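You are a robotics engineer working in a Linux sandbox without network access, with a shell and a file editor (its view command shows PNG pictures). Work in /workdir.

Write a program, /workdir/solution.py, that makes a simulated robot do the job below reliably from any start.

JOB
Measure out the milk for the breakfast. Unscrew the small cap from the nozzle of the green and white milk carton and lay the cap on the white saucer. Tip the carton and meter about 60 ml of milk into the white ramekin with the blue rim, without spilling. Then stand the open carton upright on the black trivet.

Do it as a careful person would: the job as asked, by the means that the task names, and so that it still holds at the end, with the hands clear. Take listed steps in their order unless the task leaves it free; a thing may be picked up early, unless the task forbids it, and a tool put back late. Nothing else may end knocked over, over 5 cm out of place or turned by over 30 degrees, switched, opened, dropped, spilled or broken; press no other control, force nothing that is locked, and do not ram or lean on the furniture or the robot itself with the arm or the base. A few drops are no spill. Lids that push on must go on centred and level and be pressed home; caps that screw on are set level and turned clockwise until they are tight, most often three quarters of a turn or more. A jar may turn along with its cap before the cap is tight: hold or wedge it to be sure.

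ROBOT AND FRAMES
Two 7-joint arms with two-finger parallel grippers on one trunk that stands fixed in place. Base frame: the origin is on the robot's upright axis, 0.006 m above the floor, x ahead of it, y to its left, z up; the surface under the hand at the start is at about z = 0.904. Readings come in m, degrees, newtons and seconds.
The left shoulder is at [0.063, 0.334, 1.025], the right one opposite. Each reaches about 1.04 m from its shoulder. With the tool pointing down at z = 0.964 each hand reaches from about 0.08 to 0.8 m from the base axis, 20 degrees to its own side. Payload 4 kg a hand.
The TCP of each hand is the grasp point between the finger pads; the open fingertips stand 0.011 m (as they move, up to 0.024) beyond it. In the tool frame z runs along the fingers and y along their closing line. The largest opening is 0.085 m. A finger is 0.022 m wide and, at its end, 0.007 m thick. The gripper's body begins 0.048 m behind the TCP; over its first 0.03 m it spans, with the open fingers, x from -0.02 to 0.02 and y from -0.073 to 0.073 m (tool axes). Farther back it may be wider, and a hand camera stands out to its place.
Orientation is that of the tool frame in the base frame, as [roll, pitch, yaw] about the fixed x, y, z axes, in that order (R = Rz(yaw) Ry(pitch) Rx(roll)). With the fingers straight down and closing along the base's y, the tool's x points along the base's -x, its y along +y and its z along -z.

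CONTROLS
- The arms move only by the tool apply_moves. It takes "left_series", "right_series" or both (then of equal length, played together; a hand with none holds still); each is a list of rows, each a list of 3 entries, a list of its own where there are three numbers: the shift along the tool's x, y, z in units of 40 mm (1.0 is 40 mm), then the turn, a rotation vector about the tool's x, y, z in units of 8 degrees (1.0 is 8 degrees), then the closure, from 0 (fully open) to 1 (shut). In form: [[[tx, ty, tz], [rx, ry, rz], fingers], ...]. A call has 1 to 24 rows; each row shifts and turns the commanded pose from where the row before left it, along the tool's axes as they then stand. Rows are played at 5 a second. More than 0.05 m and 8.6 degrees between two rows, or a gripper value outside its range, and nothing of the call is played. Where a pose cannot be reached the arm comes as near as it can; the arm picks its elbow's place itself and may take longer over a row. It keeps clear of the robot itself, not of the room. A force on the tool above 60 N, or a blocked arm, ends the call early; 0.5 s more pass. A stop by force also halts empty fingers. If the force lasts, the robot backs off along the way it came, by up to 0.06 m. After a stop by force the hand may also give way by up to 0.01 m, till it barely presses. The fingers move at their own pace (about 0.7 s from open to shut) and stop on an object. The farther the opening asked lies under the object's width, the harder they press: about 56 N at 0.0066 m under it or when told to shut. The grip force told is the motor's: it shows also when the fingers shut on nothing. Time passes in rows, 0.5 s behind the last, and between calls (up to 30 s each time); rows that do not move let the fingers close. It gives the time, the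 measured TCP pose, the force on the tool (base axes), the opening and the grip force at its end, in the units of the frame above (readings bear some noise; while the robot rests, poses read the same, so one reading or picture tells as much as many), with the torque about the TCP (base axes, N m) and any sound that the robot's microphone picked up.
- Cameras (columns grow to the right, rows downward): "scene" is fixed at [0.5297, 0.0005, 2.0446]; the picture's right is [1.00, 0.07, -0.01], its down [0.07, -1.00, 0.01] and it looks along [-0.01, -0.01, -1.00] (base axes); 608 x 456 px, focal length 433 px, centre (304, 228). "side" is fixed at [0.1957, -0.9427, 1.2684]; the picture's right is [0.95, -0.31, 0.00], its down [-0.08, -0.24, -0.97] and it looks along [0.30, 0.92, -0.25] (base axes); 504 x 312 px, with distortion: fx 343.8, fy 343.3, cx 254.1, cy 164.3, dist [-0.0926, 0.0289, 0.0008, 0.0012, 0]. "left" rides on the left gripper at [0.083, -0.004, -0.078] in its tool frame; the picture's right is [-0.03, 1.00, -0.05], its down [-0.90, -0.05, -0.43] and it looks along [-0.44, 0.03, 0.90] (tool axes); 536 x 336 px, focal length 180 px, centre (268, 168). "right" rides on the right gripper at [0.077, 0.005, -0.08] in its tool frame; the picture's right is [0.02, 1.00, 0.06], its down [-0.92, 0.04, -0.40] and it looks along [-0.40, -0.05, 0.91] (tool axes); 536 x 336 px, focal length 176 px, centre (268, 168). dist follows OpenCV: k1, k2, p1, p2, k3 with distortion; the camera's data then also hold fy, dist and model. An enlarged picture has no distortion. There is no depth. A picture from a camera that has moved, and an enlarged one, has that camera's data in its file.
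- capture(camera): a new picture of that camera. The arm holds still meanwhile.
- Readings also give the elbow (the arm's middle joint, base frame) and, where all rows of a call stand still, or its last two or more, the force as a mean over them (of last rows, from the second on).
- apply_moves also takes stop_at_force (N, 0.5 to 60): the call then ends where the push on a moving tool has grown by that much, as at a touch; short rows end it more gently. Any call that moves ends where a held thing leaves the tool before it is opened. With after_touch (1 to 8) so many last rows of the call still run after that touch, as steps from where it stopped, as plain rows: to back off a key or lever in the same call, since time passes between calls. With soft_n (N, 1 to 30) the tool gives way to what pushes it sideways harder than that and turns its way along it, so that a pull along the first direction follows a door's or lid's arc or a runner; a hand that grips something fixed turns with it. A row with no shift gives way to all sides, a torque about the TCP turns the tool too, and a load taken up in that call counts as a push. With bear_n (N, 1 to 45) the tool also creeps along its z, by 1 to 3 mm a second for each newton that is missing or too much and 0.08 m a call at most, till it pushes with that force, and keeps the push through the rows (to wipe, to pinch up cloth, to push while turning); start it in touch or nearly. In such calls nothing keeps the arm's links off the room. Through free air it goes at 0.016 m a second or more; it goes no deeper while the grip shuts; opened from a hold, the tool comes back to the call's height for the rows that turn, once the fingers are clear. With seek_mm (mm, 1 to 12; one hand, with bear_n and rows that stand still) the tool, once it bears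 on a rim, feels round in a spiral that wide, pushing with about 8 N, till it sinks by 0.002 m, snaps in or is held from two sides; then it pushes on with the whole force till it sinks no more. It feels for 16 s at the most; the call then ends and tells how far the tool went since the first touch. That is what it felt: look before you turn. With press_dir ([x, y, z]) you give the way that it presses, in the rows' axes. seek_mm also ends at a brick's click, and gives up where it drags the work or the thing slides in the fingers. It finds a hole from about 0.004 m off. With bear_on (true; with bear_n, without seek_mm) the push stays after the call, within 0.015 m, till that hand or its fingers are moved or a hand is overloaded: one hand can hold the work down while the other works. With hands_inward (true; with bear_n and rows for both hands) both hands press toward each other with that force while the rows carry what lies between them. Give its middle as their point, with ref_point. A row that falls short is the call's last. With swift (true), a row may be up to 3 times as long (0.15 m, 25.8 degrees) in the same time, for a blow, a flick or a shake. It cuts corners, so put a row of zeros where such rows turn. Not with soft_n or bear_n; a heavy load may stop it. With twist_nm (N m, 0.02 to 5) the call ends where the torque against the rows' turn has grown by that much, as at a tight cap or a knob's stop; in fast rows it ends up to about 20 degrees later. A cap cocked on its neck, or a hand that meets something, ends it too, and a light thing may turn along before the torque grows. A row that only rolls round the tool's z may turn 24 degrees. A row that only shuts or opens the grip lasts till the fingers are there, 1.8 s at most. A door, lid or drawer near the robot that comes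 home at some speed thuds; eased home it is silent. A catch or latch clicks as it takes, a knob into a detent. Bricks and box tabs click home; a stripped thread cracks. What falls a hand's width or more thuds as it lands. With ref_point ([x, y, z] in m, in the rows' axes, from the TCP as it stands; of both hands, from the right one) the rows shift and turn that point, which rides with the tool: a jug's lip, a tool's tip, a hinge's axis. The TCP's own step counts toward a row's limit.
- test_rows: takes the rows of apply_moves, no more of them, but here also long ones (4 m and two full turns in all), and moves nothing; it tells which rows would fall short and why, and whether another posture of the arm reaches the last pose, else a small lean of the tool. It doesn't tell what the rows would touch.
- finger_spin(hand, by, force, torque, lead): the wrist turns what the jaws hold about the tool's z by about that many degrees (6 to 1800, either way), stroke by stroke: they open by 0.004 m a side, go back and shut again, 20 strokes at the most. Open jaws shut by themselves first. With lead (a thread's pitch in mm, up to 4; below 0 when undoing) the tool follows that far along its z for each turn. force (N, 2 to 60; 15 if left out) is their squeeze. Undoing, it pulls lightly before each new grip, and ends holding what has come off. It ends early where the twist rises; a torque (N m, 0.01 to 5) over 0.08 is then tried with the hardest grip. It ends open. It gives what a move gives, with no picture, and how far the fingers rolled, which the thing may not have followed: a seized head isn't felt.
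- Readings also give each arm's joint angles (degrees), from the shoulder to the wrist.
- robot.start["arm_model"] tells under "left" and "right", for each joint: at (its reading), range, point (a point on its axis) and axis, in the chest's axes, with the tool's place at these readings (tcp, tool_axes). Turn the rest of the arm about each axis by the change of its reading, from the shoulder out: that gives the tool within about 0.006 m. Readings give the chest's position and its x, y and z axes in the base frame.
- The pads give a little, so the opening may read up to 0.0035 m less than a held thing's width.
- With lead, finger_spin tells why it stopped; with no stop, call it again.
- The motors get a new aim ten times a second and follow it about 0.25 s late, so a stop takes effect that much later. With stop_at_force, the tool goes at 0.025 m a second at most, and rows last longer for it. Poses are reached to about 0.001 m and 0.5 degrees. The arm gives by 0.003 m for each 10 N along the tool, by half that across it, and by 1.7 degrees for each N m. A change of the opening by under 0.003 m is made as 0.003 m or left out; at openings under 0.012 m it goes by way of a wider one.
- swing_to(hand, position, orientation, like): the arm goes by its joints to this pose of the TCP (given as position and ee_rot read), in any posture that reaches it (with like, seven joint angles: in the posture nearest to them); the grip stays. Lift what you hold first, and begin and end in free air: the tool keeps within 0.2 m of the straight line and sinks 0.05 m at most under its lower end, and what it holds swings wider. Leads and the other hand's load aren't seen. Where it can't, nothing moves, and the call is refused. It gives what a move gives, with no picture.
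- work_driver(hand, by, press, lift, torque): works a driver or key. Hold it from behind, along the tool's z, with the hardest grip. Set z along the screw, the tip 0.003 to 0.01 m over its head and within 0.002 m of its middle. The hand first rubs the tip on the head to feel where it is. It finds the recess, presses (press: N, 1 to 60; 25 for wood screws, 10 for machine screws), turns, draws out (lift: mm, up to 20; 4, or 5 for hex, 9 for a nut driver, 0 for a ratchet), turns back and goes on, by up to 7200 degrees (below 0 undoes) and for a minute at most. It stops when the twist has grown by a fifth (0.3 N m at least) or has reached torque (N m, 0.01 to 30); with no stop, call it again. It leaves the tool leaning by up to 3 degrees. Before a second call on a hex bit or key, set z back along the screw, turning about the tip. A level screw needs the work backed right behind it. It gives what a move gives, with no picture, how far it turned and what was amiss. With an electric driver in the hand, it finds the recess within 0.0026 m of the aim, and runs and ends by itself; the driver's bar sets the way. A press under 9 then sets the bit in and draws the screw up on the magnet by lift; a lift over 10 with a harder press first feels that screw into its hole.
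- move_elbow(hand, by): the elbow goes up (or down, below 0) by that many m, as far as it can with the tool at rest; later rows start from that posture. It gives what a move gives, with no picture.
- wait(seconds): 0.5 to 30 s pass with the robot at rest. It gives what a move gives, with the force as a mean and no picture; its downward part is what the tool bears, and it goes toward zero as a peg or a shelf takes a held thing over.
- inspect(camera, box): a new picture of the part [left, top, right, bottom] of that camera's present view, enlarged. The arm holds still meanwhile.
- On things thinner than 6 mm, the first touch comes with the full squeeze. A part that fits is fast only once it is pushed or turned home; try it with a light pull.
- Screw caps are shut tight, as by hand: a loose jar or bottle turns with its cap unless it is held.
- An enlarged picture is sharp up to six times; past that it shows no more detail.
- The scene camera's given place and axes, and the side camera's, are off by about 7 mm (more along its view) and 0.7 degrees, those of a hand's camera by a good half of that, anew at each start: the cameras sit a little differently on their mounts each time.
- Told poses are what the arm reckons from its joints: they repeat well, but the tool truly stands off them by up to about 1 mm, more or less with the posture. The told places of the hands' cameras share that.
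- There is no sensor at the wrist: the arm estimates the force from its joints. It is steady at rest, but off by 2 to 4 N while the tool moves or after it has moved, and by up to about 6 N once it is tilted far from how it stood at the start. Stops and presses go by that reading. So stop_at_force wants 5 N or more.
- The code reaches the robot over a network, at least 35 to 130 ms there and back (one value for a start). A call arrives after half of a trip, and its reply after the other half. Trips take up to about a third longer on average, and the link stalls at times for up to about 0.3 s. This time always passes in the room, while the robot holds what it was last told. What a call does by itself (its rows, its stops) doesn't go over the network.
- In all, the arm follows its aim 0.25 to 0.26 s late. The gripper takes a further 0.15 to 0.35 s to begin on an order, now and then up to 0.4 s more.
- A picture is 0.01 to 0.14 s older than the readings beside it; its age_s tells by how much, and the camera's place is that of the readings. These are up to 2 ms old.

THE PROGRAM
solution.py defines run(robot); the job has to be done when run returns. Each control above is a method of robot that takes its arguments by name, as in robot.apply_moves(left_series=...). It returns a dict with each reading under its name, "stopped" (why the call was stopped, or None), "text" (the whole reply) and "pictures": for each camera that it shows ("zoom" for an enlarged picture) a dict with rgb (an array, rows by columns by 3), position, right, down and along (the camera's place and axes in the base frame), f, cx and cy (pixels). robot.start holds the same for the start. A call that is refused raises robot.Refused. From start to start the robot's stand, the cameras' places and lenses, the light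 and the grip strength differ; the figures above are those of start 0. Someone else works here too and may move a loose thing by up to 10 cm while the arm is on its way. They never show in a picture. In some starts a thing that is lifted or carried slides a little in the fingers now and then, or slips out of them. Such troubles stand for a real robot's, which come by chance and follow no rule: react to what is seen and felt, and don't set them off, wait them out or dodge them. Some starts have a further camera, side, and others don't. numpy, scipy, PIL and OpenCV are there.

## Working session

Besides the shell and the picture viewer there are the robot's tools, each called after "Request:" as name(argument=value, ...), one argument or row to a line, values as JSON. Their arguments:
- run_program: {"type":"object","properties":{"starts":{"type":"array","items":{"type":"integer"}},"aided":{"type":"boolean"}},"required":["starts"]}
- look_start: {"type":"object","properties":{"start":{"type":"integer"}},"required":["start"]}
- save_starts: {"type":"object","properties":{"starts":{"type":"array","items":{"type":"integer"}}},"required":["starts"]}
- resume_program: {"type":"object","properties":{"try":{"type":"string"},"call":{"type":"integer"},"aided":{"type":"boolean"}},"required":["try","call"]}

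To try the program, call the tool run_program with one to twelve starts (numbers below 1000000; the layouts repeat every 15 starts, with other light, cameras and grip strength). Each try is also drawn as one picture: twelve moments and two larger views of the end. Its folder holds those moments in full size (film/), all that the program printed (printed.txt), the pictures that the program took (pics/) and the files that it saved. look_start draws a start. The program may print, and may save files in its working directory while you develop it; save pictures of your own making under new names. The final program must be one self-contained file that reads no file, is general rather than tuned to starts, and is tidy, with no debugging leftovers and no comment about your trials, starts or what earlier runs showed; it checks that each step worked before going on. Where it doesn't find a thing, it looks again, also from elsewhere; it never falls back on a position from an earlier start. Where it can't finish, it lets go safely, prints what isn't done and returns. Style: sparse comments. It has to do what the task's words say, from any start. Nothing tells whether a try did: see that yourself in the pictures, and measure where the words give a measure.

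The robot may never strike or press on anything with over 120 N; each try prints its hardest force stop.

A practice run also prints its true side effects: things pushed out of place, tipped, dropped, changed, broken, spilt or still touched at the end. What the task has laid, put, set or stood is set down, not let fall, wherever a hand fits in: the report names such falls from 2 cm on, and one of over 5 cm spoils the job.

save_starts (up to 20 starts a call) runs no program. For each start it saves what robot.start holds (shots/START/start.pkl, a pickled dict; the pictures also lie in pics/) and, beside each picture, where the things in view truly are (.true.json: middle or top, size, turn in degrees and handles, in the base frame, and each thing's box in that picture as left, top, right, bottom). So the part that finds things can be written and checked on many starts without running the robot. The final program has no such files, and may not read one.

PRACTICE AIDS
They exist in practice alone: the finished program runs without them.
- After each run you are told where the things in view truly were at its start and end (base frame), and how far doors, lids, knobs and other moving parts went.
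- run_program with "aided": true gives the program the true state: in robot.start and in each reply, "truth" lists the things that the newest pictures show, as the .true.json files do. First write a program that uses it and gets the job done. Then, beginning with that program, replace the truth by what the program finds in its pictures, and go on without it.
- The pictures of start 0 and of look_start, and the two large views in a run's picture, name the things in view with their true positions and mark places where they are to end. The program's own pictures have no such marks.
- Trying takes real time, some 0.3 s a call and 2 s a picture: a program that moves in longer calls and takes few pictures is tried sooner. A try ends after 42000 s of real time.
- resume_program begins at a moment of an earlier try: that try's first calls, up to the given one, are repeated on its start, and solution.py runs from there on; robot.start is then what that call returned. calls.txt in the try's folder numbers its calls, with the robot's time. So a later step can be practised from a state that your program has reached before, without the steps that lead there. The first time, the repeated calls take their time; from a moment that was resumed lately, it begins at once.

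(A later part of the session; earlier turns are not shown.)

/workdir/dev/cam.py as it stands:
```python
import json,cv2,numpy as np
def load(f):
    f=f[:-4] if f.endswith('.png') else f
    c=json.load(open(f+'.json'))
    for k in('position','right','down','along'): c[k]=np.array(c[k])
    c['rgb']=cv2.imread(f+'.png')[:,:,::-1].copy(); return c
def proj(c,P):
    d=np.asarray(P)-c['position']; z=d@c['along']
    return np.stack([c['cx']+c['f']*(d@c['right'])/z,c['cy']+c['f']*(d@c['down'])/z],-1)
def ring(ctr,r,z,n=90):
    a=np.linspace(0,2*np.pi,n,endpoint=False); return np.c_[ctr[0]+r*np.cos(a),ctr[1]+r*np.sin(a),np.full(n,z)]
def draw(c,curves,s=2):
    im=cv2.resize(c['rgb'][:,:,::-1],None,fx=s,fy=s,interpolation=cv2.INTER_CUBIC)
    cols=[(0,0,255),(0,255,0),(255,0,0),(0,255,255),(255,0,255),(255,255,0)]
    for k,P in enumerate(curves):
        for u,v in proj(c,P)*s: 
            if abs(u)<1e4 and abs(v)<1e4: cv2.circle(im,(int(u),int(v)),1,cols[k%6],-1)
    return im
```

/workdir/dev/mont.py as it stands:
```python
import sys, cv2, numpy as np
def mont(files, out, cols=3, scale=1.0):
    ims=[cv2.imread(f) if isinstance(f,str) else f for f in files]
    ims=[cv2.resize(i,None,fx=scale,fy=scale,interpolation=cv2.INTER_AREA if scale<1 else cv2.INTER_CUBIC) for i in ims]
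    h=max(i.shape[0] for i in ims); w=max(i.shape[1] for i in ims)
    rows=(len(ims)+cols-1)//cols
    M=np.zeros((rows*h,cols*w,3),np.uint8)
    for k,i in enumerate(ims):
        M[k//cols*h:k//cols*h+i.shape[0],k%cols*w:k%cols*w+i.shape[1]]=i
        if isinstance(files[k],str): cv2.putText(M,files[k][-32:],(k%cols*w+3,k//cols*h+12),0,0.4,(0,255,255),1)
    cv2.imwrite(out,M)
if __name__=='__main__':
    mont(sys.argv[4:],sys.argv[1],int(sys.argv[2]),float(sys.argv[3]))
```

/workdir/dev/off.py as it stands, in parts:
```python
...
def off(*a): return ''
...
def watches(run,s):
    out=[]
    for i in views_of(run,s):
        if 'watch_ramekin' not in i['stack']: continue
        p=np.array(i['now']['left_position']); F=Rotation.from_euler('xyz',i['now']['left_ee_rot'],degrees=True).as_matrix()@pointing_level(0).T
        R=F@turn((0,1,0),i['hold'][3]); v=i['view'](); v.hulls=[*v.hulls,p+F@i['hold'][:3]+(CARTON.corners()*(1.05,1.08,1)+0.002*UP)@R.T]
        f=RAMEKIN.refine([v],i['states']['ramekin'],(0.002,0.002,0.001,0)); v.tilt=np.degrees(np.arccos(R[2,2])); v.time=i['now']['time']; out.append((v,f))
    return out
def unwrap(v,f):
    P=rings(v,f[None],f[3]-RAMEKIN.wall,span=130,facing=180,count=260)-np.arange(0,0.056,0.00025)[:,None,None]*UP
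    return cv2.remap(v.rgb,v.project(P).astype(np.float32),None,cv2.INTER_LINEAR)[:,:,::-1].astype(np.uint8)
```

```bash
cd /workdir && cat src/d_rig.py src/e_job.py
```

```text
# ---------------------------------------------------------------- the robot

WRIST = 0.31
ARM_SPAN = 0.705


def eased(count):
    """Shares of a way, with short first and last steps and none longer than 1 / count."""
    strides = np.r_[0.35, np.ones(count - 1), 0.65, 0.2] if count > 1 else np.array([0.7, 0.3])
    return np.cumsum(strides) / strides.sum()


class Rig:
    """Moves and pictures in the base frame."""

    def __init__(self, robot):
        self.robot, self.now = robot, robot.start
        self.closure = dict.fromkeys(HANDS, 0.0)
        self.errors = {camera: np.zeros(6) for camera in (*HANDS, "scene")}
        self.shoulder = {hand: np.add(robot.start["chest position"], robot.start["arm_model"][hand]["point"][1])
                         for hand in HANDS}
        self.first_pose = {hand: self.pose(hand) for hand in HANDS}

    def pose(self, hand):
        return (np.array(self.now[hand + "_position"], float),
                Rotation.from_euler("xyz", self.now[hand + "_ee_rot"], degrees=True).as_matrix())

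    def opening(self, hand):
        return self.now[hand + "_gripper_width"]

    def squeeze(self, hand):
        return self.now[hand + "_grasp_force"]

    def act(self, control, **arguments):
        self.now = getattr(self.robot, control)(**arguments)
        return self.now["stopped"]

    def rows(self, hand, poses):
        poses = [self.pose(hand), *poses]
        return [[(axes.T @ (next_place - place) / 0.04).tolist(),
                 (Rotation.from_matrix(axes.T @ next_axes).as_rotvec(degrees=True) / 8).tolist(),
                 self.closure[hand]]
                for (place, axes), (next_place, next_axes) in zip(poses, poses[1:])]

    def reaches(self, hand, poses):
        try:
            return "every row is in reach" in self.robot.test_rows(**{hand + "_series": self.rows(hand, poses)})["text"]
        except self.robot.Refused:
            return False

    def follow(self, hand, poses, **options):
        """Plays the poses; returns why it stopped short, or None."""
        for part in np.array_split(np.arange(len(poses)), -(-len(poses) // 24)):
            part = [poses[i] for i in part]
            stopped = self.act("apply_moves", **{hand + "_series": self.rows(hand, part)}, **options)
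            if stopped:
                return stopped
            (place, axes), (goal, goal_axes) = self.pose(hand), part[-1]
            if np.linalg.norm(place - goal) > 0.012 or Rotation.from_matrix(axes.T @ goal_axes).magnitude() > 0.04:
                return "out of reach"
        return None

    def move(self, hand, goal, goal_axes=None, stride=0.03, **options):
        place, axes = self.pose(hand)
        swivel = Rotation.from_matrix((axes if goal_axes is None else goal_axes) @ axes.T).as_rotvec(degrees=True)
        count = int(max(np.linalg.norm(goal - place) / stride, np.linalg.norm(swivel) / 6)) + 1
        return self.follow(hand, [(place + (goal - place) * share, turn(swivel, share) @ axes)
                                  for share in eased(count)], **options)

    def shift(self, hand, by, **options):
        return self.move(hand, self.pose(hand)[0] + by, **options)

    def overhead(self, place, yaw):
        """The right tool pointing down, leaning outward as far as the reach demands."""
        outward = heading(bearing(place - self.shoulder["right"]))
        for lean in np.arange(0, 45, 0.25):
            axes = turn(np.cross(outward, UP), lean) @ pointing_down(yaw)
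            if np.linalg.norm(place - WRIST * axes[:, 2] - self.shoulder["right"]) < ARM_SPAN:
                break
        return axes

    def right_yaw(self):
        """The right tool's yaw, counted through the range of its last joint: about -350 to 0."""
        place, axes = self.pose("right")
        by_joint = self.now["right_joint angles"][6] - 180 + bearing(place - self.shoulder["right"])
        return by_joint + wrap(bearing(np.cross(axes[:, 1], UP) - axes[:, 0]) - by_joint)

    def hover(self, goal, yaw=None, stride=0.03, **options):
        """Moves the right tool in a line, fingers down."""
        (place, axes), start = self.pose("right"), self.right_yaw()
        yaw = start if yaw is None else yaw
        leans = [Rotation.from_matrix(tool @ pointing_down(angle).T).as_rotvec(degrees=True)
                 for tool, angle in ((axes, start), (self.overhead(goal, yaw), yaw))]
        angle = abs(yaw - start) + np.linalg.norm(leans[1] - leans[0])
        count = int(max(np.linalg.norm(goal - place) / stride, angle / 6)) + 1
        return self.follow("right", [
            (place + (goal - place) * share,
             turn(leans[0] + (leans[1] - leans[0]) * share, 1) @ pointing_down(start + (yaw - start) * share))
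            for share in eased(count)], **options)

    def swing(self, hand, places, axes, like):
        """Goes by the joints to the first of the places that the robot accepts."""
        for place in places:
            try:
                return self.act("swing_to", hand=hand, position=list(map(float, place)), like=like,
                                orientation=Rotation.from_matrix(axes).as_euler("xyz", degrees=True).tolist())
            except self.robot.Refused:
                continue
        return "no way there"

    def jaws(self, hand, opening):
        self.closure[hand] = float(np.clip(1 - opening / JAWS_OPEN, 0, 1))
        self.act("apply_moves", **{hand + "_series": [[[0, 0, 0], [0, 0, 0], self.closure[hand]]] * 3})

    def hulls(self, camera):
        hulls = []
        for hand in HANDS:
            place, axes = self.pose(hand)
            half = self.opening(hand) / 2
            parts = [lattice((-0.04, 0.04), (-0.04, 0.04), (-0.14, -0.075, -0.06)),
                     lattice((-0.02, 0.02), (-0.04, 0.04), (-0.07, -0.042))]
            for side in (-1, 1):
                parts.append(lattice((-0.012, 0.012), side * (half + np.array([-0.002, 0.016])), (-0.04, 0.024)))
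                parts.append(lattice((-0.021, 0.021), side * (half + np.array([-0.008, 0.036])), (-0.09, -0.06, -0.022)))
            if hand != camera:
                parts.append(lattice((0.03, 0.135), (-0.035, 0.035), (-0.17, -0.065)))
                wrist, elbow = place - WRIST * axes[:, 2], np.array(self.now[hand + "_elbow"])
                hulls += [limb(self.shoulder[hand], elbow, 0.06), limb(elbow, wrist, 0.06),
                          limb(wrist, place - 0.11 * axes[:, 2], 0.052)]
            hulls += [place + part @ axes.T for part in parts]
        return hulls

    def viewpoint(self, camera):
        """The camera as it stands now, with the start's picture as a placeholder."""
        view = View(camera, self.robot.start["pictures"][camera], self.errors)
        if camera in HANDS:
            (place, axes), (first_place, first_axes) = self.pose(camera), self.first_pose[camera]
            view.carry(first_place, axes @ first_axes.T, place)
        view.hulls = self.hulls(camera)
        return view

    def look(self, camera, points=None, hulls=()):
        """A picture, enlarged around the points if given; None if they are hardly in sight."""
        if points is None:
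            picture = self.robot.capture(camera=camera)["pictures"][camera]
        else:
            view = self.viewpoint(camera)
            view.hulls += hulls
            in_sight = np.isfinite(view.sample("light", points))
            if in_sight.mean() < 0.15:
                return None
            pixels, size = view.project(points[view.local(points)[:, 2] > 0.01]), view.rgb.shape[1::-1]
            box = np.r_[np.clip(pixels.min(0) - 8, 0, size), np.clip(pixels.max(0) + 8, 0, size)]
            picture = self.robot.inspect(camera=camera, box=[int(edge) for edge in box])["pictures"]["zoom"]
        return View(camera, picture, self.errors, [*self.hulls(camera), *hulls])


# ---------------------------------------------------------------- the job

MEASURE = 60.0
NOMINAL_COUNTER = 0.91
GRIP = np.array([0.015, 0.0, 0.063])  # the flange from the level hand's TCP
TCP_OVER_CAP = 0.0152
CARRY_CLEARANCE = 0.058
TRAVEL_HEIGHT = 0.25
SAFE_TILT = 55.0
ALL_CAMERAS = ("scene", *HANDS)


class Slipped(Trouble):
    """The carton no longer sits well in the hand."""


class Moved(Trouble):
    """The ramekin is no longer under the nozzle."""


def require(stopped, doing):
    if stopped:
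        raise Trouble(f"{doing}: {stopped}")


class Job:
    def __init__(self, robot):
        self.rig = Rig(robot)
        self.counter = NOMINAL_COUNTER
        self.states = {}
        self.under_carton = 0.0
        self.hold = None
        self.capped = True
        self.milk = 0.0

    def above(self, point, height):
        return at_height(point, self.counter + height)

    # ---- seeing

    def look(self, cameras, points=None, past_carton=True):
        hulls = []
        if past_carton and CARTON in self.states:
            flange, axes = self.carton_pose()
            hulls = [flange + CARTON.corners() @ axes.T]
        views = [self.rig.look(camera, points, hulls) for camera in cameras]
        return [view for view in views if view is not None]

    def confirm(self, thing, state, cameras):
        """Looks closely where the thing is expected, and notes its place if it is there."""
        state = np.r_[self.above(state, thing.height + self.under_carton * (thing is CARTON)), state[3]]
        around = state[:3] + np.vstack([arc(thing.reach), arc(0.6 * thing.reach, -0.01)])
        fits = []
        for view in self.look(cameras, around, thing is not CARTON):
            fit = thing.refine([view], state)
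            quality, seen = thing.quality([view], fit)
            ray = view.place - fit[:3]
            log("confirm", thing.name, view.camera, fit, "q %.2f seen %.2f" % (quality, seen), off(thing, fit))  #DEV
            if seen > 0.25:
                fits.append([(seen * ray[2]) ** 2 / np.linalg.norm(ray) ** 3, quality, *fit])
        if not fits:
            return False
        weights, qualities, fits = np.array(fits)[:, 0], np.array(fits)[:, 1], np.array(fits)[:, 2:]
        if np.average(qualities, weights=weights) < thing.enough:
            return False
        self.states[thing] = np.average(fits, 0, weights * (qualities >= thing.enough))
        return True

    def search(self, thing):
        views = self.look(ALL_CAMERAS, past_carton=thing is not CARTON)
        tried = []
        for group in (views, *([view] for view in views)):
            for state in thing.candidates(group, self.counter)[:3 if len(group) > 1 else 2]:
                if all(apart(state, other) > 0.015 for other in tried):
                    if self.confirm(thing, state, ALL_CAMERAS):
                        return True
                    tried.append(state)
        return False

    def locate(self, thing, cameras=ALL_CAMERAS):
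        if thing in self.states and self.confirm(thing, self.states[thing], cameras) or self.search(thing):
            return self.states[thing]
        raise Trouble(f"the {thing.name} is not to be seen")

    def survey(self):
        rig = self.rig
        views = [rig.viewpoint(camera) for camera in ALL_CAMERAS]
        rig.swing("right", [self.above((0.5, -0.55), 0.32)], pointing_down(-300), [-20, 18, -10, 60, 5, 105, -110])
        rig.move("left", self.above((0.5, 0.22), 0.3), pointing_down(-40))
        views += self.look(HANDS)
        require(rig.swing("right", [self.above(p, 0.29) for p in ((0.42, -0.42), (0.38, -0.48))],
                          pointing_down(-250), [-20, 18, -10, 60, 5, 105, -60]), "readying the right hand")
        require(rig.swing("left", [self.above(p, 0.3) for p in ((0.46, 0.06), (0.5, 0.12))],
                          pointing_level(-10), [48, 12, -24, 137, -63, -79, 31]), "readying the left hand")
        views += self.look(ALL_CAMERAS)
        counter = calibrate(views, rig.errors, self.counter)
        if counter is None:
            raise Trouble("the cameras do not agree on the counter")
        self.counter = counter
        for thing in (CARTON, SAUCER, TRIVET, RAMEKIN):
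            self.locate(thing)

    # ---- holding the carton

    def grip_pose(self, back=0.0, up=0.0):
        *flange, yaw = self.states[CARTON]
        yaw = wrap(yaw + 30, 180) - 30
        return flange - turn(UP, yaw) @ (GRIP + (back, 0, -up)), pointing_level(yaw)

    def carton_stayed(self):
        before, now = self.states[CARTON], self.locate(CARTON, HANDS)
        return apart(before, now) < 0.007 and abs(wrap(now[3] - before[3], 180)) < 6

    def take_carton(self):
        rig = self.rig
        for _ in range(6):
            require(rig.move("left", *self.grip_pose(0.075, 0.125)), "nearing the carton")
            if not self.carton_stayed():
                continue
            stopped = rig.move("left", *self.grip_pose(0.045), stride=0.018)
            if not stopped and self.carton_stayed():
                if not rig.move("left", *self.grip_pose(), stride=0.01) and self.close_on_carton():
                    return
                rig.jaws("left", JAWS_OPEN)
            place, axes = rig.pose("left")
            rig.move("left", self.above(place - 0.03 * axes[:, 2], 0.24))
        raise Trouble("the carton could not be gripped")

    def close_on_carton(self):
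        """Closes in small steps up to a firm but gentle squeeze."""
        for opening in (0.066, *np.arange(0.059, 0.048, -0.0032)):
            self.rig.jaws("left", opening)
            if self.rig.squeeze("left") > 12:
                return self.see_hold()
        return False

    def hand_frame(self):
        place, axes = self.rig.pose("left")
        return place, axes @ pointing_level(0).T

    def see_hold(self):
        """Finds how the carton sits between the fingers, and whether its cap is on."""
        place, frame = self.hand_frame()
        view = self.rig.look("left", place + HELD.sight @ frame.T).carry(place, frame.T, np.zeros(3))
        fit = HELD.fit(view)
        log("hold", HELD.at_flange(fit[None])[0], "q %.2f" % HELD.quality([view], fit)[0], held_truth(self))  #DEV
        if self.rig.squeeze("left") < 4 or HELD.quality([view], fit)[0] < HELD.enough:
            return False
        self.hold = HELD.at_flange(fit[None])[0]
        nozzle = lattice([-CARTON.nozzle], steps(0.006, 0.002), (0.006, 0.008)) @ turn(HELD.swivel, self.hold[3]).T
        self.capped = np.nanmean(view.sample("green", self.hold[:3] + nozzle)) > 0.4
        return True

    def check_hold(self):
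        if not self.see_hold() or np.linalg.norm(self.hold[:3] - GRIP) > 0.018 or abs(self.hold[3]) > 9:
            raise Slipped("the carton slips from the fingers")

    def carton_pose(self):
        """The flange's centre and the carton's axes."""
        if self.hold is None:
            return self.states[CARTON][:3], turn(UP, self.states[CARTON][3])
        place, frame = self.hand_frame()
        return place + frame @ self.hold[:3], frame @ turn(HELD.swivel, self.hold[3])

    def hand_for(self, flange, carton_axes):
        frame = carton_axes @ turn(HELD.swivel, -self.hold[3])
        return flange - frame @ self.hold[:3], frame @ pointing_level(0)

    def upright_at(self, place, yaw, clearance):
        return self.hand_for(self.above(place, CARTON.height + clearance), turn(UP, yaw))

    def carry(self, goal, yaw, check):
        """Lifts the carton and carries it upright, in short legs with a check of the hold after each."""
        start, axes = self.carton_pose()
        first_yaw = bearing(axes[:, 0])
        for share in np.linspace(0, 1, 1 + int(np.ceil(apart(start, goal) / 0.1 - 0.01))):
            place = start[:2] + (goal[:2] - start[:2]) * share
            pose = self.upright_at(place, first_yaw + (yaw - first_yaw) * share, CARRY_CLEARANCE)
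            stopped = self.rig.move("left", *pose, stride=0.022 if share else 0.012)
            check()
            require(stopped, "carrying the carton")

    def check_held(self):
        if not self.see_hold():
            raise Slipped("the carton has left the fingers")

    def set_down(self, place, yaw, height):
        rig = self.rig
        rig.move("left", *self.upright_at(place, yaw, height + 0.014), stride=0.012)
        self.check_held()
        rig.move("left", *self.upright_at(place, yaw, height + 0.007), stride=0.012)
        rig.move("left", *self.upright_at(place, yaw, height - 0.008), stride=0.002, stop_at_force=6)
        self.under_carton = height

    def let_go(self):
        rig = self.rig
        flange, axes = self.carton_pose()
        self.states[CARTON], self.hold = np.r_[flange, bearing(axes[:, 0])], None
        rig.jaws("left", JAWS_OPEN)
        ahead = rig.pose("left")[1][:, 2]
        rig.shift("left", -0.06 * ahead + 0.01 * UP, stride=0.015)
        rig.shift("left", -0.03 * ahead + 0.11 * UP)

    def regrip(self):
        """Stands the carton where it was picked up, if it is still held, and takes it anew."""
        if self.see_hold():
            stand, yaw = self.states[CARTON], bearing(self.grip_pose()[1][:, 2])
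            with contextlib.suppress(Slipped):
                self.carry(stand, yaw, self.check_held)
                self.set_down(stand, yaw, self.under_carton)
        self.let_go()
        self.locate(CARTON)
        self.take_carton()

    # ---- the cap

    def holds_cap(self):
        return 0.008 < self.rig.opening("right") < 0.033 and self.rig.squeeze("right") > 4

    def aim_at_flange(self):
        self.check_hold()
        state = np.r_[self.carton_pose()[0], 0]
        views = self.look(("right",), state[:3] + np.vstack([arc(0.024, -0.003), arc(0.015, 0.016)]), False)
        finer = FLANGE.refine(views, state) if views else state
        log("flange", state, finer, FLANGE.quality(views, finer), off(CARTON, state), off(CARTON, finer), finer[2] - self.counter)  #DEV
        if views and FLANGE.quality(views, finer)[0] > 0.5 and apart(finer, state) < 0.006:
            state = (state + finer) / 2
        return state[:3]

    def unscrew(self):
        rig = self.rig
        rig.jaws("right", 0.042)
        for _ in range(4):
            flange = self.carton_pose()[0]
            require(rig.hover(flange + 0.06 * UP, -250), "reaching over the cap")
            grip = self.aim_at_flange() + (CARTON.cap_top + TCP_OVER_CAP) * UP
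            require(rig.move("right", grip + 0.016 * UP, pointing_down(-250)), "reaching the cap")
            if rig.move("right", grip, pointing_down(-250), stride=0.005, stop_at_force=8):
                continue
            rig.act("finger_spin", hand="right", by=-1080, force=20, torque=2.0, lead=-3)
            if self.holds_cap():
                rig.closure["right"] = 1 - (rig.opening("right") - 0.005) / JAWS_OPEN
                stopped = rig.shift("right", 0.014 * UP, stride=0.005, stop_at_force=10)
                if not stopped and self.holds_cap():
                    return
            rig.jaws("right", 0.042)
        raise Trouble("the cap does not come off")

    def lay_cap(self):
        rig = self.rig
        flange = self.carton_pose()[0]
        for _ in range(4):
            rig.hover(self.above(rig.pose("right")[0], TRAVEL_HEIGHT))
            saucer = self.locate(SAUCER)
            yaw = -90 if saucer[1] > flange[1] - 0.03 else -285
            require(rig.hover(self.above(saucer, TRAVEL_HEIGHT - 0.01), yaw), "carrying the cap")
            require(rig.hover(self.above(saucer, 0.12), yaw), "lowering the cap")
            if apart(saucer, self.locate(SAUCER, ("right",))) > 0.02:
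                continue
            saucer = self.states[SAUCER]
            require(rig.hover(self.above(saucer, 0.052), yaw, stride=0.02), "lowering the cap")
            rig.hover(self.above(saucer, 0.026), yaw, stride=0.002, stop_at_force=5)
            rig.shift("right", 0.001 * UP)
            rig.jaws("right", 0.04)
            rig.hover(self.above(saucer, 0.1), yaw, stride=0.015)
            self.look(("right",), saucer[:3] + arc(0.08))
            rig.hover(self.above(saucer, TRAVEL_HEIGHT), yaw)
            return

    def park_right(self):
        rig = self.rig
        flange = self.carton_pose()[0]
        if rig.pose("right")[0][1] > flange[1] - 0.1:
            rig.hover(self.above(flange + (0.03, -0.12, 0), TRAVEL_HEIGHT), -180)
        require(rig.hover(self.above((0.28, -0.6), 0.3), -270), "clearing the right hand")

    # ---- the pour

    def pour_pose(self, tilt, toward):
        """The lip low over the ramekin, with the carton clear of its rim and of low things beside it."""
        axes, ahead = tipped(tilt, toward), heading(toward)
        lip = axes @ (CARTON.nozzle * heading(90 - DROOP) + CARTON.lip * UP)
        aim = self.states[RAMEKIN][:3] - np.interp(tilt, (0, SAFE_TILT), (0.1, 0.01)) * ahead
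        corners = CARTON.corners()
        clearance = np.where(corners[:, 2] < -0.1, np.interp(tilt, (0, 20, 70), (CARRY_CLEARANCE, 0.07, 0.052)),
                             RAMEKIN.height + 0.011)
        return self.hand_for(self.above(aim - lip, (clearance - corners @ axes[2]).max()), axes)

    def pour_bearing(self):
        """The first way of tipping that leaves the wrist room in front of the shoulder."""
        for toward in range(80, 150, 5):
            poses = [self.pour_pose(tilt, toward) for tilt in range(0, 111, 10)]
            if all(np.linalg.norm(place - WRIST * axes[:, 2] - self.rig.shoulder["left"]) > 0.3 for place, axes in poses):
                break
        return toward

    def tilt(self):
        return float(np.degrees(np.arccos(min(self.carton_pose()[1][2, 2], 1))))

    def tip(self, tilts, toward):
        require(self.rig.follow("left", [self.pour_pose(tilt, toward) for tilt in tilts]), "tipping the carton")

    def tip_to(self, tilt, toward):
        start = self.tilt()
        self.tip(start + (tilt - start) * eased(int(abs(tilt - start) / 6) + 1), toward)

    def watch_ramekin(self):
        """A close picture of the ramekin from the pouring hand, and where it is by that picture."""
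        ramekin = self.states[RAMEKIN]
        view = self.rig.look("left", ramekin[:3] + arc(ramekin[3] + 0.002))
        fit = RAMEKIN.refine([view], ramekin, (0.002, 0.002, 0.001, 0))
        log("watch %.1f" % self.tilt(), fit, "q %.2f seen %.2f" % RAMEKIN.quality([view], fit), off(RAMEKIN, fit))  #DEV
        if RAMEKIN.quality([view], fit)[0] < 0.25:
            raise Moved("the ramekin does not stay in place")
        return view, fit

    def pour(self):
        for _ in range(5):
            ramekin = self.locate(RAMEKIN)
            toward = self.pour_bearing()
            self.carry(ramekin[:3] - 0.1 * heading(toward), toward - 90 + DROOP, self.check_hold)
            if apart(ramekin, self.locate(RAMEKIN)) > 0.015:
                continue
            try:
                self.tip_to(SAFE_TILT, toward)
                self.check_hold()
                if self.confirm(RAMEKIN, self.states[RAMEKIN], ("left",)):
                    return self.meter(toward)
            except Moved:
                continue
            finally:
                self.tip_to(0, toward)
        raise Trouble("the ramekin does not stay in place")

    def meter(self, toward):
        outflow = Outflow()
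        self.tip_to(SAFE_TILT + 6, toward)
        before, content = self.watch_ramekin(), outflow.content_for(self.tilt(), 3)
        while content > 60:
            content -= 35
            self.tip(np.linspace(self.tilt(), outflow.tilt_for(content, 3), 5)[1:], toward)
            now = self.watch_ramekin()
            log("splashed", content, splashed(before, now))  #DEV
            if splashed(before, now) > 0.02 and self.tilt() > 78:
                break
            before = now
        while self.milk < MEASURE - 3:
            tilts = outflow.sip(content, self.tilt(), min(MEASURE - self.milk, 16))
            self.tip(tilts, toward)
            self.milk += content - outflow.drained(content, tilts)
            content = outflow.drained(content, tilts)
            log("sip", np.round(tilts, 1), self.milk)  #DEV
            for _ in range(2):
                self.rig.act("wait", seconds=1.0)
                self.watch_ramekin()
            self.see_hold()
        self.tip_to(70, toward)
        self.watch_ramekin()

    # ---- the end

    def stand_carton(self):
        for _ in range(5):
            trivet = self.locate(TRIVET)
            yaw = np.clip(bearing(trivet[:3] - self.rig.shoulder["left"]) - 8, -50, -35)
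            self.carry(trivet, yaw, self.check_held)
            if apart(trivet, self.locate(TRIVET)) < 0.015:
                self.set_down(self.states[TRIVET], yaw, TRIVET.height)
                self.let_go()
                self.locate(CARTON)
                self.locate(RAMEKIN)  #DEV
                return

    def work(self):
        self.survey()
        self.take_carton()
        for step in (self.unscrew, self.lay_cap, self.park_right, self.pour, self.stand_carton):
            for _ in range(5):
                try:
                    step()
                    break
                except Slipped:
                    log("SLIPPED")  #DEV
                    self.regrip()


def run(robot):
    warnings.simplefilter("ignore")
    job = Job(robot)
    try:
        job.work()
    except (Trouble, robot.Refused) as trouble:
        print("TROUBLE", trouble)
        job.look(ALL_CAMERAS)  #DEV
```

```bash
cd /workdir && cat src/z_dev.py dev/weigh.py dev/off.py; ls runs/012_start10 runs/012_start10/pics
```

```text
import time as _time, pickle as _pickle, sys as _sys
np.set_printoptions(suppress=True, precision=4, linewidth=220)
_D = dict(truth={}, views=[], t0=_time.time(), f=open("log.txt", "w"), n=0)
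def log(*a): print(*a, file=_D["f"], flush=True)
_N = {"carton": "shelf stable milk carton", "ramekin": "blue-rimmed ramekin", "cap": "lid"}
def off(thing, state):
    t = _D["truth"].get(_N.get(thing.name, thing.name))
    return "" if not t else "off %s" % np.round((state[:2] - t["centre"][:2]) * 1000, 1)
def held_truth(job):
    t = _D["truth"].get(_N["carton"])
    if not t: return ""
    p, R = job.hand_frame(); return "true %s tilt %s" % (R.T @ (t["centre"] - p) + (0, 0, 0.0833), t["tilt"])
class _Spy:
    def __init__(s, robot): s._r = robot; s.start = robot.start; s.Refused = robot.Refused; s._note(robot.start)
    def _note(s, r):
        for t in r.get("truth", []):
            o = _D["truth"].get(t["name"])
            if o and t["name"] not in ("eggshell",) and apart(o["centre"], t["centre"]) > 0.004: log("   TRUTH moved", t["name"], o["centre"], o.get("yaw"), "->", t["centre"], t.get("yaw"), t.get("tilt"))
            _D["truth"][t["name"]] = t
    def __getattr__(s, name):
        def call(**kw):
            t = _time.time(); _D["n"] += 1
            try: r = getattr(s._r, name)(**kw)
            except s.Refused as e: log("REFUSED", name, e); raise
            s._note(r)
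            if name == "test_rows": log("test", r["text"][:200])
            if "time" in r:
                h = kw.get("hand") or ("right" if "right_series" in kw else "left")
                f = _sys._getframe(1)
                while f.f_back and isinstance(f.f_locals.get("self"), Rig): f = f.f_back
                extra = [l for l in r["text"].split("\n") if not l.startswith(("left", "right", "chest", "time"))]
                log("#%d %s %s t%.1f (%.0fs)" % (_D["n"], f.f_code.co_name, h[0], r["time"], _time.time() - t), np.array(r[h + "_position"]), "F", r[h + "_contact_force"], "w", r[h + "_gripper_width"], r[h + "_grasp_force"], np.round(r[h + "_joint angles"]).astype(int), *extra)
            return r
        return call
_look = Rig.look
def _logged_look(self, camera, points=None, hulls=()):
    v = _look(self, camera, points, hulls)
    if v is not None:
        f = _sys._getframe(1); names = []; info = {}
        while f:
            names.append(f.f_code.co_name); me = f.f_locals.get("self")
            if "thing" in f.f_locals: info.setdefault("thing", f.f_locals["thing"].name); info.setdefault("state", f.f_locals.get("state"))
            if isinstance(me, Job): info.update(counter=me.counter, states={k.name: s for k, s in me.states.items()}, hold=me.hold, milk=me.milk)
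            f = f.f_back
        _D["views"].append(dict(info, camera=camera, zoom=points is not None, hulls=v.hulls, errors=dict(self.errors), stack=names[:6], truth=dict(_D["truth"]), now={k: x for k, x in self.now.items() if k not in ("pictures", "truth", "text", "arm_model")}))
    return v
Rig.look = _logged_look
_run = run
def run(robot):
    try: _run(_Spy(robot))
    finally:
        _pickle.dump(_D["views"], open("views.pkl", "wb")); print("real %.0f s, %d pictures" % (_time.time() - _D["t0"], len(_D["views"])))


def weigh(job):
    rig = job.rig; T = _D["truth"]
    job.look(ALL_CAMERAS)
    r = T["blue-rimmed ramekin"]; z0 = r["foot_top_z"][0]; c = np.array(r["centre"])
    az = bearing(c - rig.shoulder["right"]); yaw = az - 180
    grip = at_height(c + 0.0403 * heading(az - 90), z0 + 0.058)
    rig.jaws("right", 0.025)
    rig.hover(at_height(rig.pose("right")[0], z0 + 0.29))
    rig.hover(at_height(grip, z0 + 0.27), yaw)
    axes = rig.overhead(at_height(grip, z0 + 0.27), yaw)
    rig.move("right", grip + 0.05 * UP, axes); rig.move("right", grip, axes, stride=0.01)
    rig.jaws("right", 0.0); rig.jaws("right", 0.0)
    rig.move("right", at_height(grip, z0 + 0.285), axes, stride=0.02)
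    s = T["kitchen scale"]; sc = np.array(s["centre"]); log("scale", s)
    sc = sc + 0.02 * heading(s["yaw"] + 180)
    R = turn(UP, bearing(sc - rig.shoulder["right"]) - az); goal = sc + R @ (grip - c)
    rig.move("right", at_height((0.7, -0.35), z0 + 0.285), turn(UP, -az) @ axes, stride=0.025)
    rig.move("right", at_height(goal, z0 + 0.285), R @ axes, stride=0.025)
    rig.move("right", at_height(goal, z0 + 0.09), R @ axes, stride=0.025)
    rig.move("right", at_height(goal, z0 + 0.072), R @ axes, stride=0.002, stop_at_force=6)
    rig.jaws("right", 0.025); rig.move("right", at_height(goal, z0 + 0.2), R @ axes)
    rig.hover(at_height(sc, z0 + 0.22), s["yaw"] - 180); rig.act("wait", seconds=1.5)
    rig.look("right")
import sys,glob,json,time,os,pickle
sys.path.insert(0,'/workdir/dev')
from mont import mont
from cam import load
import kin
for _f in sorted(glob.glob('/workdir/src/[a-y]_*.py')): exec(compile(open(_f).read(),_f,'exec'))
np.set_printoptions(suppress=True,precision=4,linewidth=200); warnings.simplefilter('ignore')
def log(*a): print(*a)
def noerr(): return {c:np.zeros(6) for c in('left','right','scene')}
def draw(v,curves,s=1.5):
    im=cv2.resize(v.rgb[:,:,::-1].astype(np.uint8),None,fx=s,fy=s,interpolation=cv2.INTER_CUBIC)
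    cols=[(0,0,255),(0,255,255),(255,0,0),(255,0,255),(0,255,0),(255,255,0)]
    for k,P in enumerate(curves):
        for u,w in (v.project(np.reshape(P,(-1,3)))+.5)*s-.5:
            if abs(u)<1e4 and abs(w)<1e4: cv2.circle(im,(int(round(u*16)),int(round(w*16))),14,cols[k%6],-1,cv2.LINE_AA,4)
    return im
def off(*a): return ''
def views_of(run,start=None):
    d=glob.glob('/workdir/runs/%03d_%s'%(run,'*' if start is None else 'start%d'%start))[0]; I=pickle.load(open(d+'/views.pkl','rb'))
    F=[f for f in sorted(glob.glob(d+'/pics/*.png'),key=lambda f:int(os.path.basename(f).split('_')[0])) if not os.path.basename(f).startswith('000')]
    assert len(F)==len(I),(len(F),len(I))
    for f,i in zip(F,I): i['file']=f; i['view']=(lambda f=f,i=i: View(i['camera'],load(f),I[-1]['errors'],i['hulls']))
    return I
def watches(run,s):
    out=[]
    for i in views_of(run,s):
        if 'watch_ramekin' not in i['stack']: continue
        p=np.array(i['now']['left_position']); F=Rotation.from_euler('xyz',i['now']['left_ee_rot'],degrees=True).as_matrix()@pointing_level(0).T
        R=F@turn((0,1,0),i['hold'][3]); v=i['view'](); v.hulls=[*v.hulls,p+F@i['hold'][:3]+(CARTON.corners()*(1.05,1.08,1)+0.002*UP)@R.T]
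        f=RAMEKIN.refine([v],i['states']['ramekin'],(0.002,0.002,0.001,0)); v.tilt=np.degrees(np.arccos(R[2,2])); v.time=i['now']['time']; out.append((v,f))
    return out
def unwrap(v,f):
    P=rings(v,f[None],f[3]-RAMEKIN.wall,span=130,facing=180,count=260)-np.arange(0,0.056,0.00025)[:,None,None]*UP
    return cv2.remap(v.rgb,v.project(P).astype(np.float32),None,cv2.INTER_LINEAR)[:,:,::-1].astype(np.uint8)
runs/012_start10:
calls.txt
film
film.png
log.txt
pics
printed.txt
solution.py
views.pkl

runs/012_start10/pics:
000_left.json
000_left.png
000_right.json
000_right.png
000_scene.json
000_scene.png
000_side.json
000_side.png
004_scene.json
004_scene.png
005_left.json
005_left.png
006_right.json
006_right.png
031_right.json
031_right.png
```

View /workdir/runs/012_start10/pics/031_right.png

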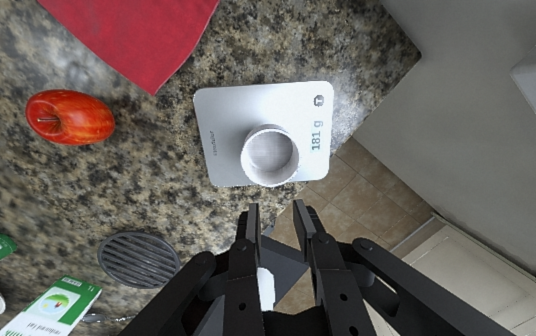

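View /workdir/runs/012_start10/film.png

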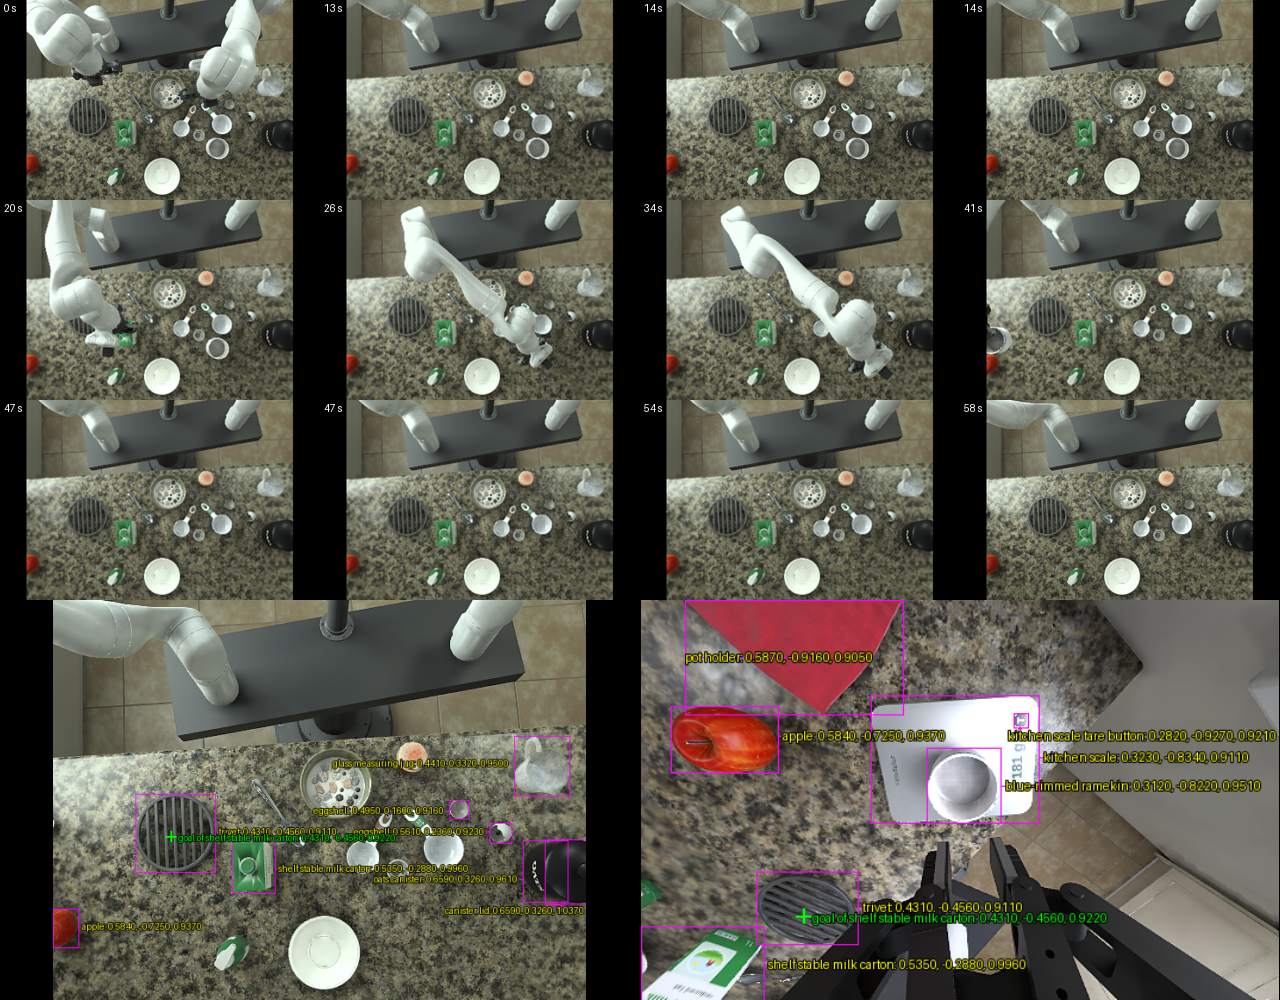

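```bash
cd /workdir && cat dev/t11.py; cat dev/mont.py; cat > dev/t12.py <<'E'
exec(open('/workdir/dev/off.py').read())
rows=[]
for s in (6,7,8,9,14):
    W=watches(11,s); W=[w for w in W if w[0].tilt>84]
    print(s,[round(w[0].tilt,1) for w in W])
    pick=[W[-11],W[-10],W[-9],W[-7],W[-5],W[-3],W[-1]]
    rows.append(np.hstack([cv2.resize(unwrap(*w),(200,200)) for w in pick]))
cv2.imwrite('dev/o.png',np.vstack(rows))
E
python3 dev/t12.py
```

```text
exec(open('/workdir/dev/off.py').read())
def rep(W,lab):
    fac=bearing(W[0][1][:3]-W[len(W)//2][0].place); prev=None; o=[]
    for v,f in W:
        w=Wall(v,f,fac); d,c,p=w.milk_line(); second=p[abs(w.depths-d)>0.0025].max()
        o.append('%d:%.1f/%d/%d/%s'%(round(getattr(v,'tilt',0)),d*1000,c*100,second*100,prev and round(w.splashed_since(prev)*1000))); prev=w
    print(lab,*o)
if __name__=='__main__':
  for s in (6,9,7,8,14): rep(watches(11,s),s)
  z,E=pickle.load(open('dev/cal0.pkl','rb')); W=[]
  for n in (35,42,50,57,60,64,67,71,76):
    v=View('left',load('runs/006_start0/pics/%03d_zoom.png'%n),E); st=np.r_[kin.truth(0)['blue-rimmed ramekin']['centre'][:2],z+0.0625,0.0422]
    W.append((v,RAMEKIN.refine([v],st,(0.002,0.002,0.001,0))))
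  rep(W,0)
import sys, cv2, numpy as np
def mont(files, out, cols=3, scale=1.0):
    ims=[cv2.imread(f) if isinstance(f,str) else f for f in files]
    ims=[cv2.resize(i,None,fx=scale,fy=scale,interpolation=cv2.INTER_AREA if scale<1 else cv2.INTER_CUBIC) for i in ims]
    h=max(i.shape[0] for i in ims); w=max(i.shape[1] for i in ims)
    rows=(len(ims)+cols-1)//cols
    M=np.zeros((rows*h,cols*w,3),np.uint8)
    for k,i in enumerate(ims):
        M[k//cols*h:k//cols*h+i.shape[0],k%cols*w:k%cols*w+i.shape[1]]=i
        if isinstance(files[k],str): cv2.putText(M,files[k][-32:],(k%cols*w+3,k//cols*h+12),0,0.4,(0,255,255),1)
    cv2.imwrite(out,M)
if __name__=='__main__':
    mont(sys.argv[4:],sys.argv[1],int(sys.argv[2]),float(sys.argv[3]))
6 [np.float64(84.8), np.float64(86.0), np.float64(87.5), np.float64(88.8), np.float64(90.3), np.float64(91.3), np.float64(88.4), np.float64(88.4), np.float64(88.2), np.float64(88.2), np.float64(89.1), np.float64(89.1), np.float64(89.8), np.float64(89.8)]
7 []Traceback (most recent call last):
  File "/workdir/dev/t12.py", line 6, in <module>
    pick=[W[-11],W[-10],W[-9],W[-7],W[-5],W[-3],W[-1]]
          ~^^^^^
IndexError: list index out of range
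```

```bash
cd /workdir && python3 dev/t11.py; for s in 7 8 14; do cat runs/011_start$s/printed.txt; grep -c . runs/011_start$s/log.txt; grep -E "splashed|sip" runs/011_start$s/log.txt | tail -8 | cut -c1-150; done
```

```text
6 61:54.3/3/3/None 68:51.3/4/4/3 72:53.5/5/4/0 75:53.5/5/3/0 77:53.3/4/3/1 79:53.3/5/4/0 80:53.5/6/4/2 82:51.0/5/4/0 83:50.8/5/5/0 85:53.3/5/4/0 86:53.0/6/4/1 88:51.3/6/5/1 89:51.3/7/5/1 90:51.3/5/5/0 91:53.0/6/4/34 88:51.0/8/3/71 88:48.5/15/8/51 88:47.3/17/7/47 88:47.5/17/7/10 89:47.3/20/7/32 89:47.3/20/7/3 90:44.8/20/7/45 90:45.0/21/6/4 70:44.8/14/6/10
9 61:54.3/3/2/None 68:53.5/3/3/0 72:54.0/3/3/0 75:51.8/3/3/0 77:54.0/3/3/0 79:51.3/4/4/0 81:51.3/4/4/0 82:51.5/5/4/0 83:51.3/5/4/0 85:51.3/5/4/0 86:51.3/5/4/0 88:51.0/5/3/0 89:51.0/6/4/0 90:51.5/5/3/0 92:51.0/6/4/0 93:51.3/7/3/24 89:48.3/18/9/80 89:48.3/19/9/28 90:45.8/22/8/52 90:45.8/22/8/9 91:43.3/22/11/51 91:43.3/23/11/0 91:41.0/24/13/49 91:41.3/24/12/1 70:40.8/16/6/9
7 61:54.8/4/3/None 68:53.5/5/3/1 72:51.3/5/5/0 75:54.0/6/4/1 77:51.0/5/5/1 79:51.3/5/5/1 81:53.0/6/4/0 82:53.8/6/5/0 78:53.5/5/5/0 78:54.0/5/4/0 79:54.0/5/4/2 79:54.0/5/4/0 79:51.3/5/4/1 79:51.8/5/5/0 80:53.8/6/5/0 80:53.5/5/5/0 70:54.0/5/4/1
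8 61:54.8/4/3/None 68:55.0/4/3/0 72:54.0/4/4/1 75:53.8/5/3/0 78:51.0/6/5/0 79:51.0/5/5/0 75:53.8/4/4/1 75:54.0/4/4/0 75:54.3/4/4/1 75:54.0/5/4/0 77:51.3/5/4/0 77:51.0/5/4/0 77:51.3/5/4/0 77:54.3/5/4/0 70:54.3/4/3/2
14 61:54.3/4/3/None 68:54.3/5/3/2 72:54.3/5/5/0 75:51.3/5/5/1 77:51.3/6/5/0 79:53.3/6/5/0 75:51.3/5/5/0 75:53.5/5/4/0 75:54.0/5/5/0 75:53.0/5/3/0 76:51.3/6/5/0 76:51.3/6/5/0 77:51.0/6/5/0 77:51.3/6/5/0 70:54.0/5/4/1
0 0:55.0/1/1/None 0:54.3/2/2/0 0:51.3/3/2/0 0:51.3/3/3/0 0:51.5/3/2/0 0:51.5/3/2/0 0:52.3/3/2/35 0:49.3/10/2/116 0:43.5/6/3/137
real 1574 s, 72 pictures
150
splashed 646.5264684105795 0.005730761654041083
splashed 611.5264684105795 0.006884589249311541
splashed 576.5264684105795 0.012200350112536172
splashed 541.5264684105795 0.021278114958943235
sip [82.1 82.3 82.6 82.9 83.  83.  83.1 83.1 83.1 83.2 83.2 83.3 83.3 83.4 83.4 82.1 80.7 79.4 78. ] 15.741364916959128
sip [78.9 80.4 82.  83.5 83.6 83.6 83.7 83.7 83.8 83.8 83.9 83.9 83.9 84.  84.  84.1 82.7 81.4 80.  78.7] 31.313434779796125
sip [79.8 81.2 82.7 84.1 84.2 84.3 84.3 84.3 84.4 84.4 84.5 84.5 84.6 84.6 84.7 84.7 83.4 82.  80.7 79.3] 46.91610152577596
sip [80.6 82.  83.4 84.7 84.8 84.9 84.9 85.  85.  85.  85.1 85.1 85.2 85.2 83.9 82.6 81.2 79.9] 60.237720043145316
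real 1505 s, 77 pictures
152
splashed 714.8305213654803 0.07219996046791612
splashed 679.8305213654803 0.11324166577147564
splashed 644.8305213654803 0.12202317099334907
splashed 609.8305213654803 0.08122344034567724
sip [79.  79.4 79.7 80.1 80.2 80.2 80.3 80.3 80.4 80.4 80.5 80.5 80.5 80.6 80.6 79.2 77.7 76.2 74.7] 15.604919000515224
sip [75.9 77.5 79.1 80.7 80.8 80.9 80.9 81.  81.  81.1 81.1 81.2 81.2 81.3 81.3 81.3 79.9 78.5 77.  75.6] 31.166850748802517
sip [76.8 78.3 79.8 81.4 81.5 81.5 81.6 81.6 81.7 81.7 81.8 81.8 81.8 81.9 81.9 82.  80.6 79.2 77.7 76.3] 46.73247680237807
sip [77.9 79.3 80.7 82.  82.1 82.2 82.2 82.2 82.3 82.3 82.4 82.4 82.5 82.5 81.2 79.8 78.4 77.1] 60.05712419739655
real 1372 s, 113 pictures
215
splashed 716.3112298525268 0.15301530153015303
splashed 681.3112298525268 0.14509613830990467
splashed 646.3112298525268 0.1198043571735703
splashed 611.3112298525268 0.09808595160707836
sip [79.  79.3 79.7 80.  80.1 80.1 80.2 80.2 80.3 80.3 80.4 80.4 80.5 80.5 80.6 79.1 77.6 76.1 74.6] 15.613951489395959
sip [76.5 77.9 79.3 80.7 80.8 80.8 80.8 80.9 80.9 81.  81.  81.1 81.1 81.2 81.2 81.3 79.8 78.4 76.9 75.5] 31.229297262510954
sip [76.9 78.4 79.8 81.3 81.4 81.5 81.5 81.6 81.6 81.7 81.7 81.7 81.8 81.8 81.9 81.9 80.5 79.1 77.7 76.3] 46.8062273562183
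sip [77.8 79.2 80.6 82.  82.1 82.1 82.2 82.2 82.2 82.3 82.3 82.4 82.4 82.5 81.1 79.7 78.4 77. ] 60.12047976985809
```

```bash
cd /workdir && sed -i 's/for s in (6,7,8,9,14)/for s in (6,9)/' dev/t12.py && cat >> dev/t12.py <<'E'
W=watches(11,9); a=[cv2.resize(W[k][0].rgb[:,:,::-1].astype(np.uint8),(466,400)) for k in (-11,-10,-2)]
cv2.imwrite('dev/o.png',np.vstack([*rows,np.pad(np.hstack(a),((0,0),(0,2),(0,0)))]))
E
python3 dev/t12.py >/dev/null
```

```text
(no output)
```

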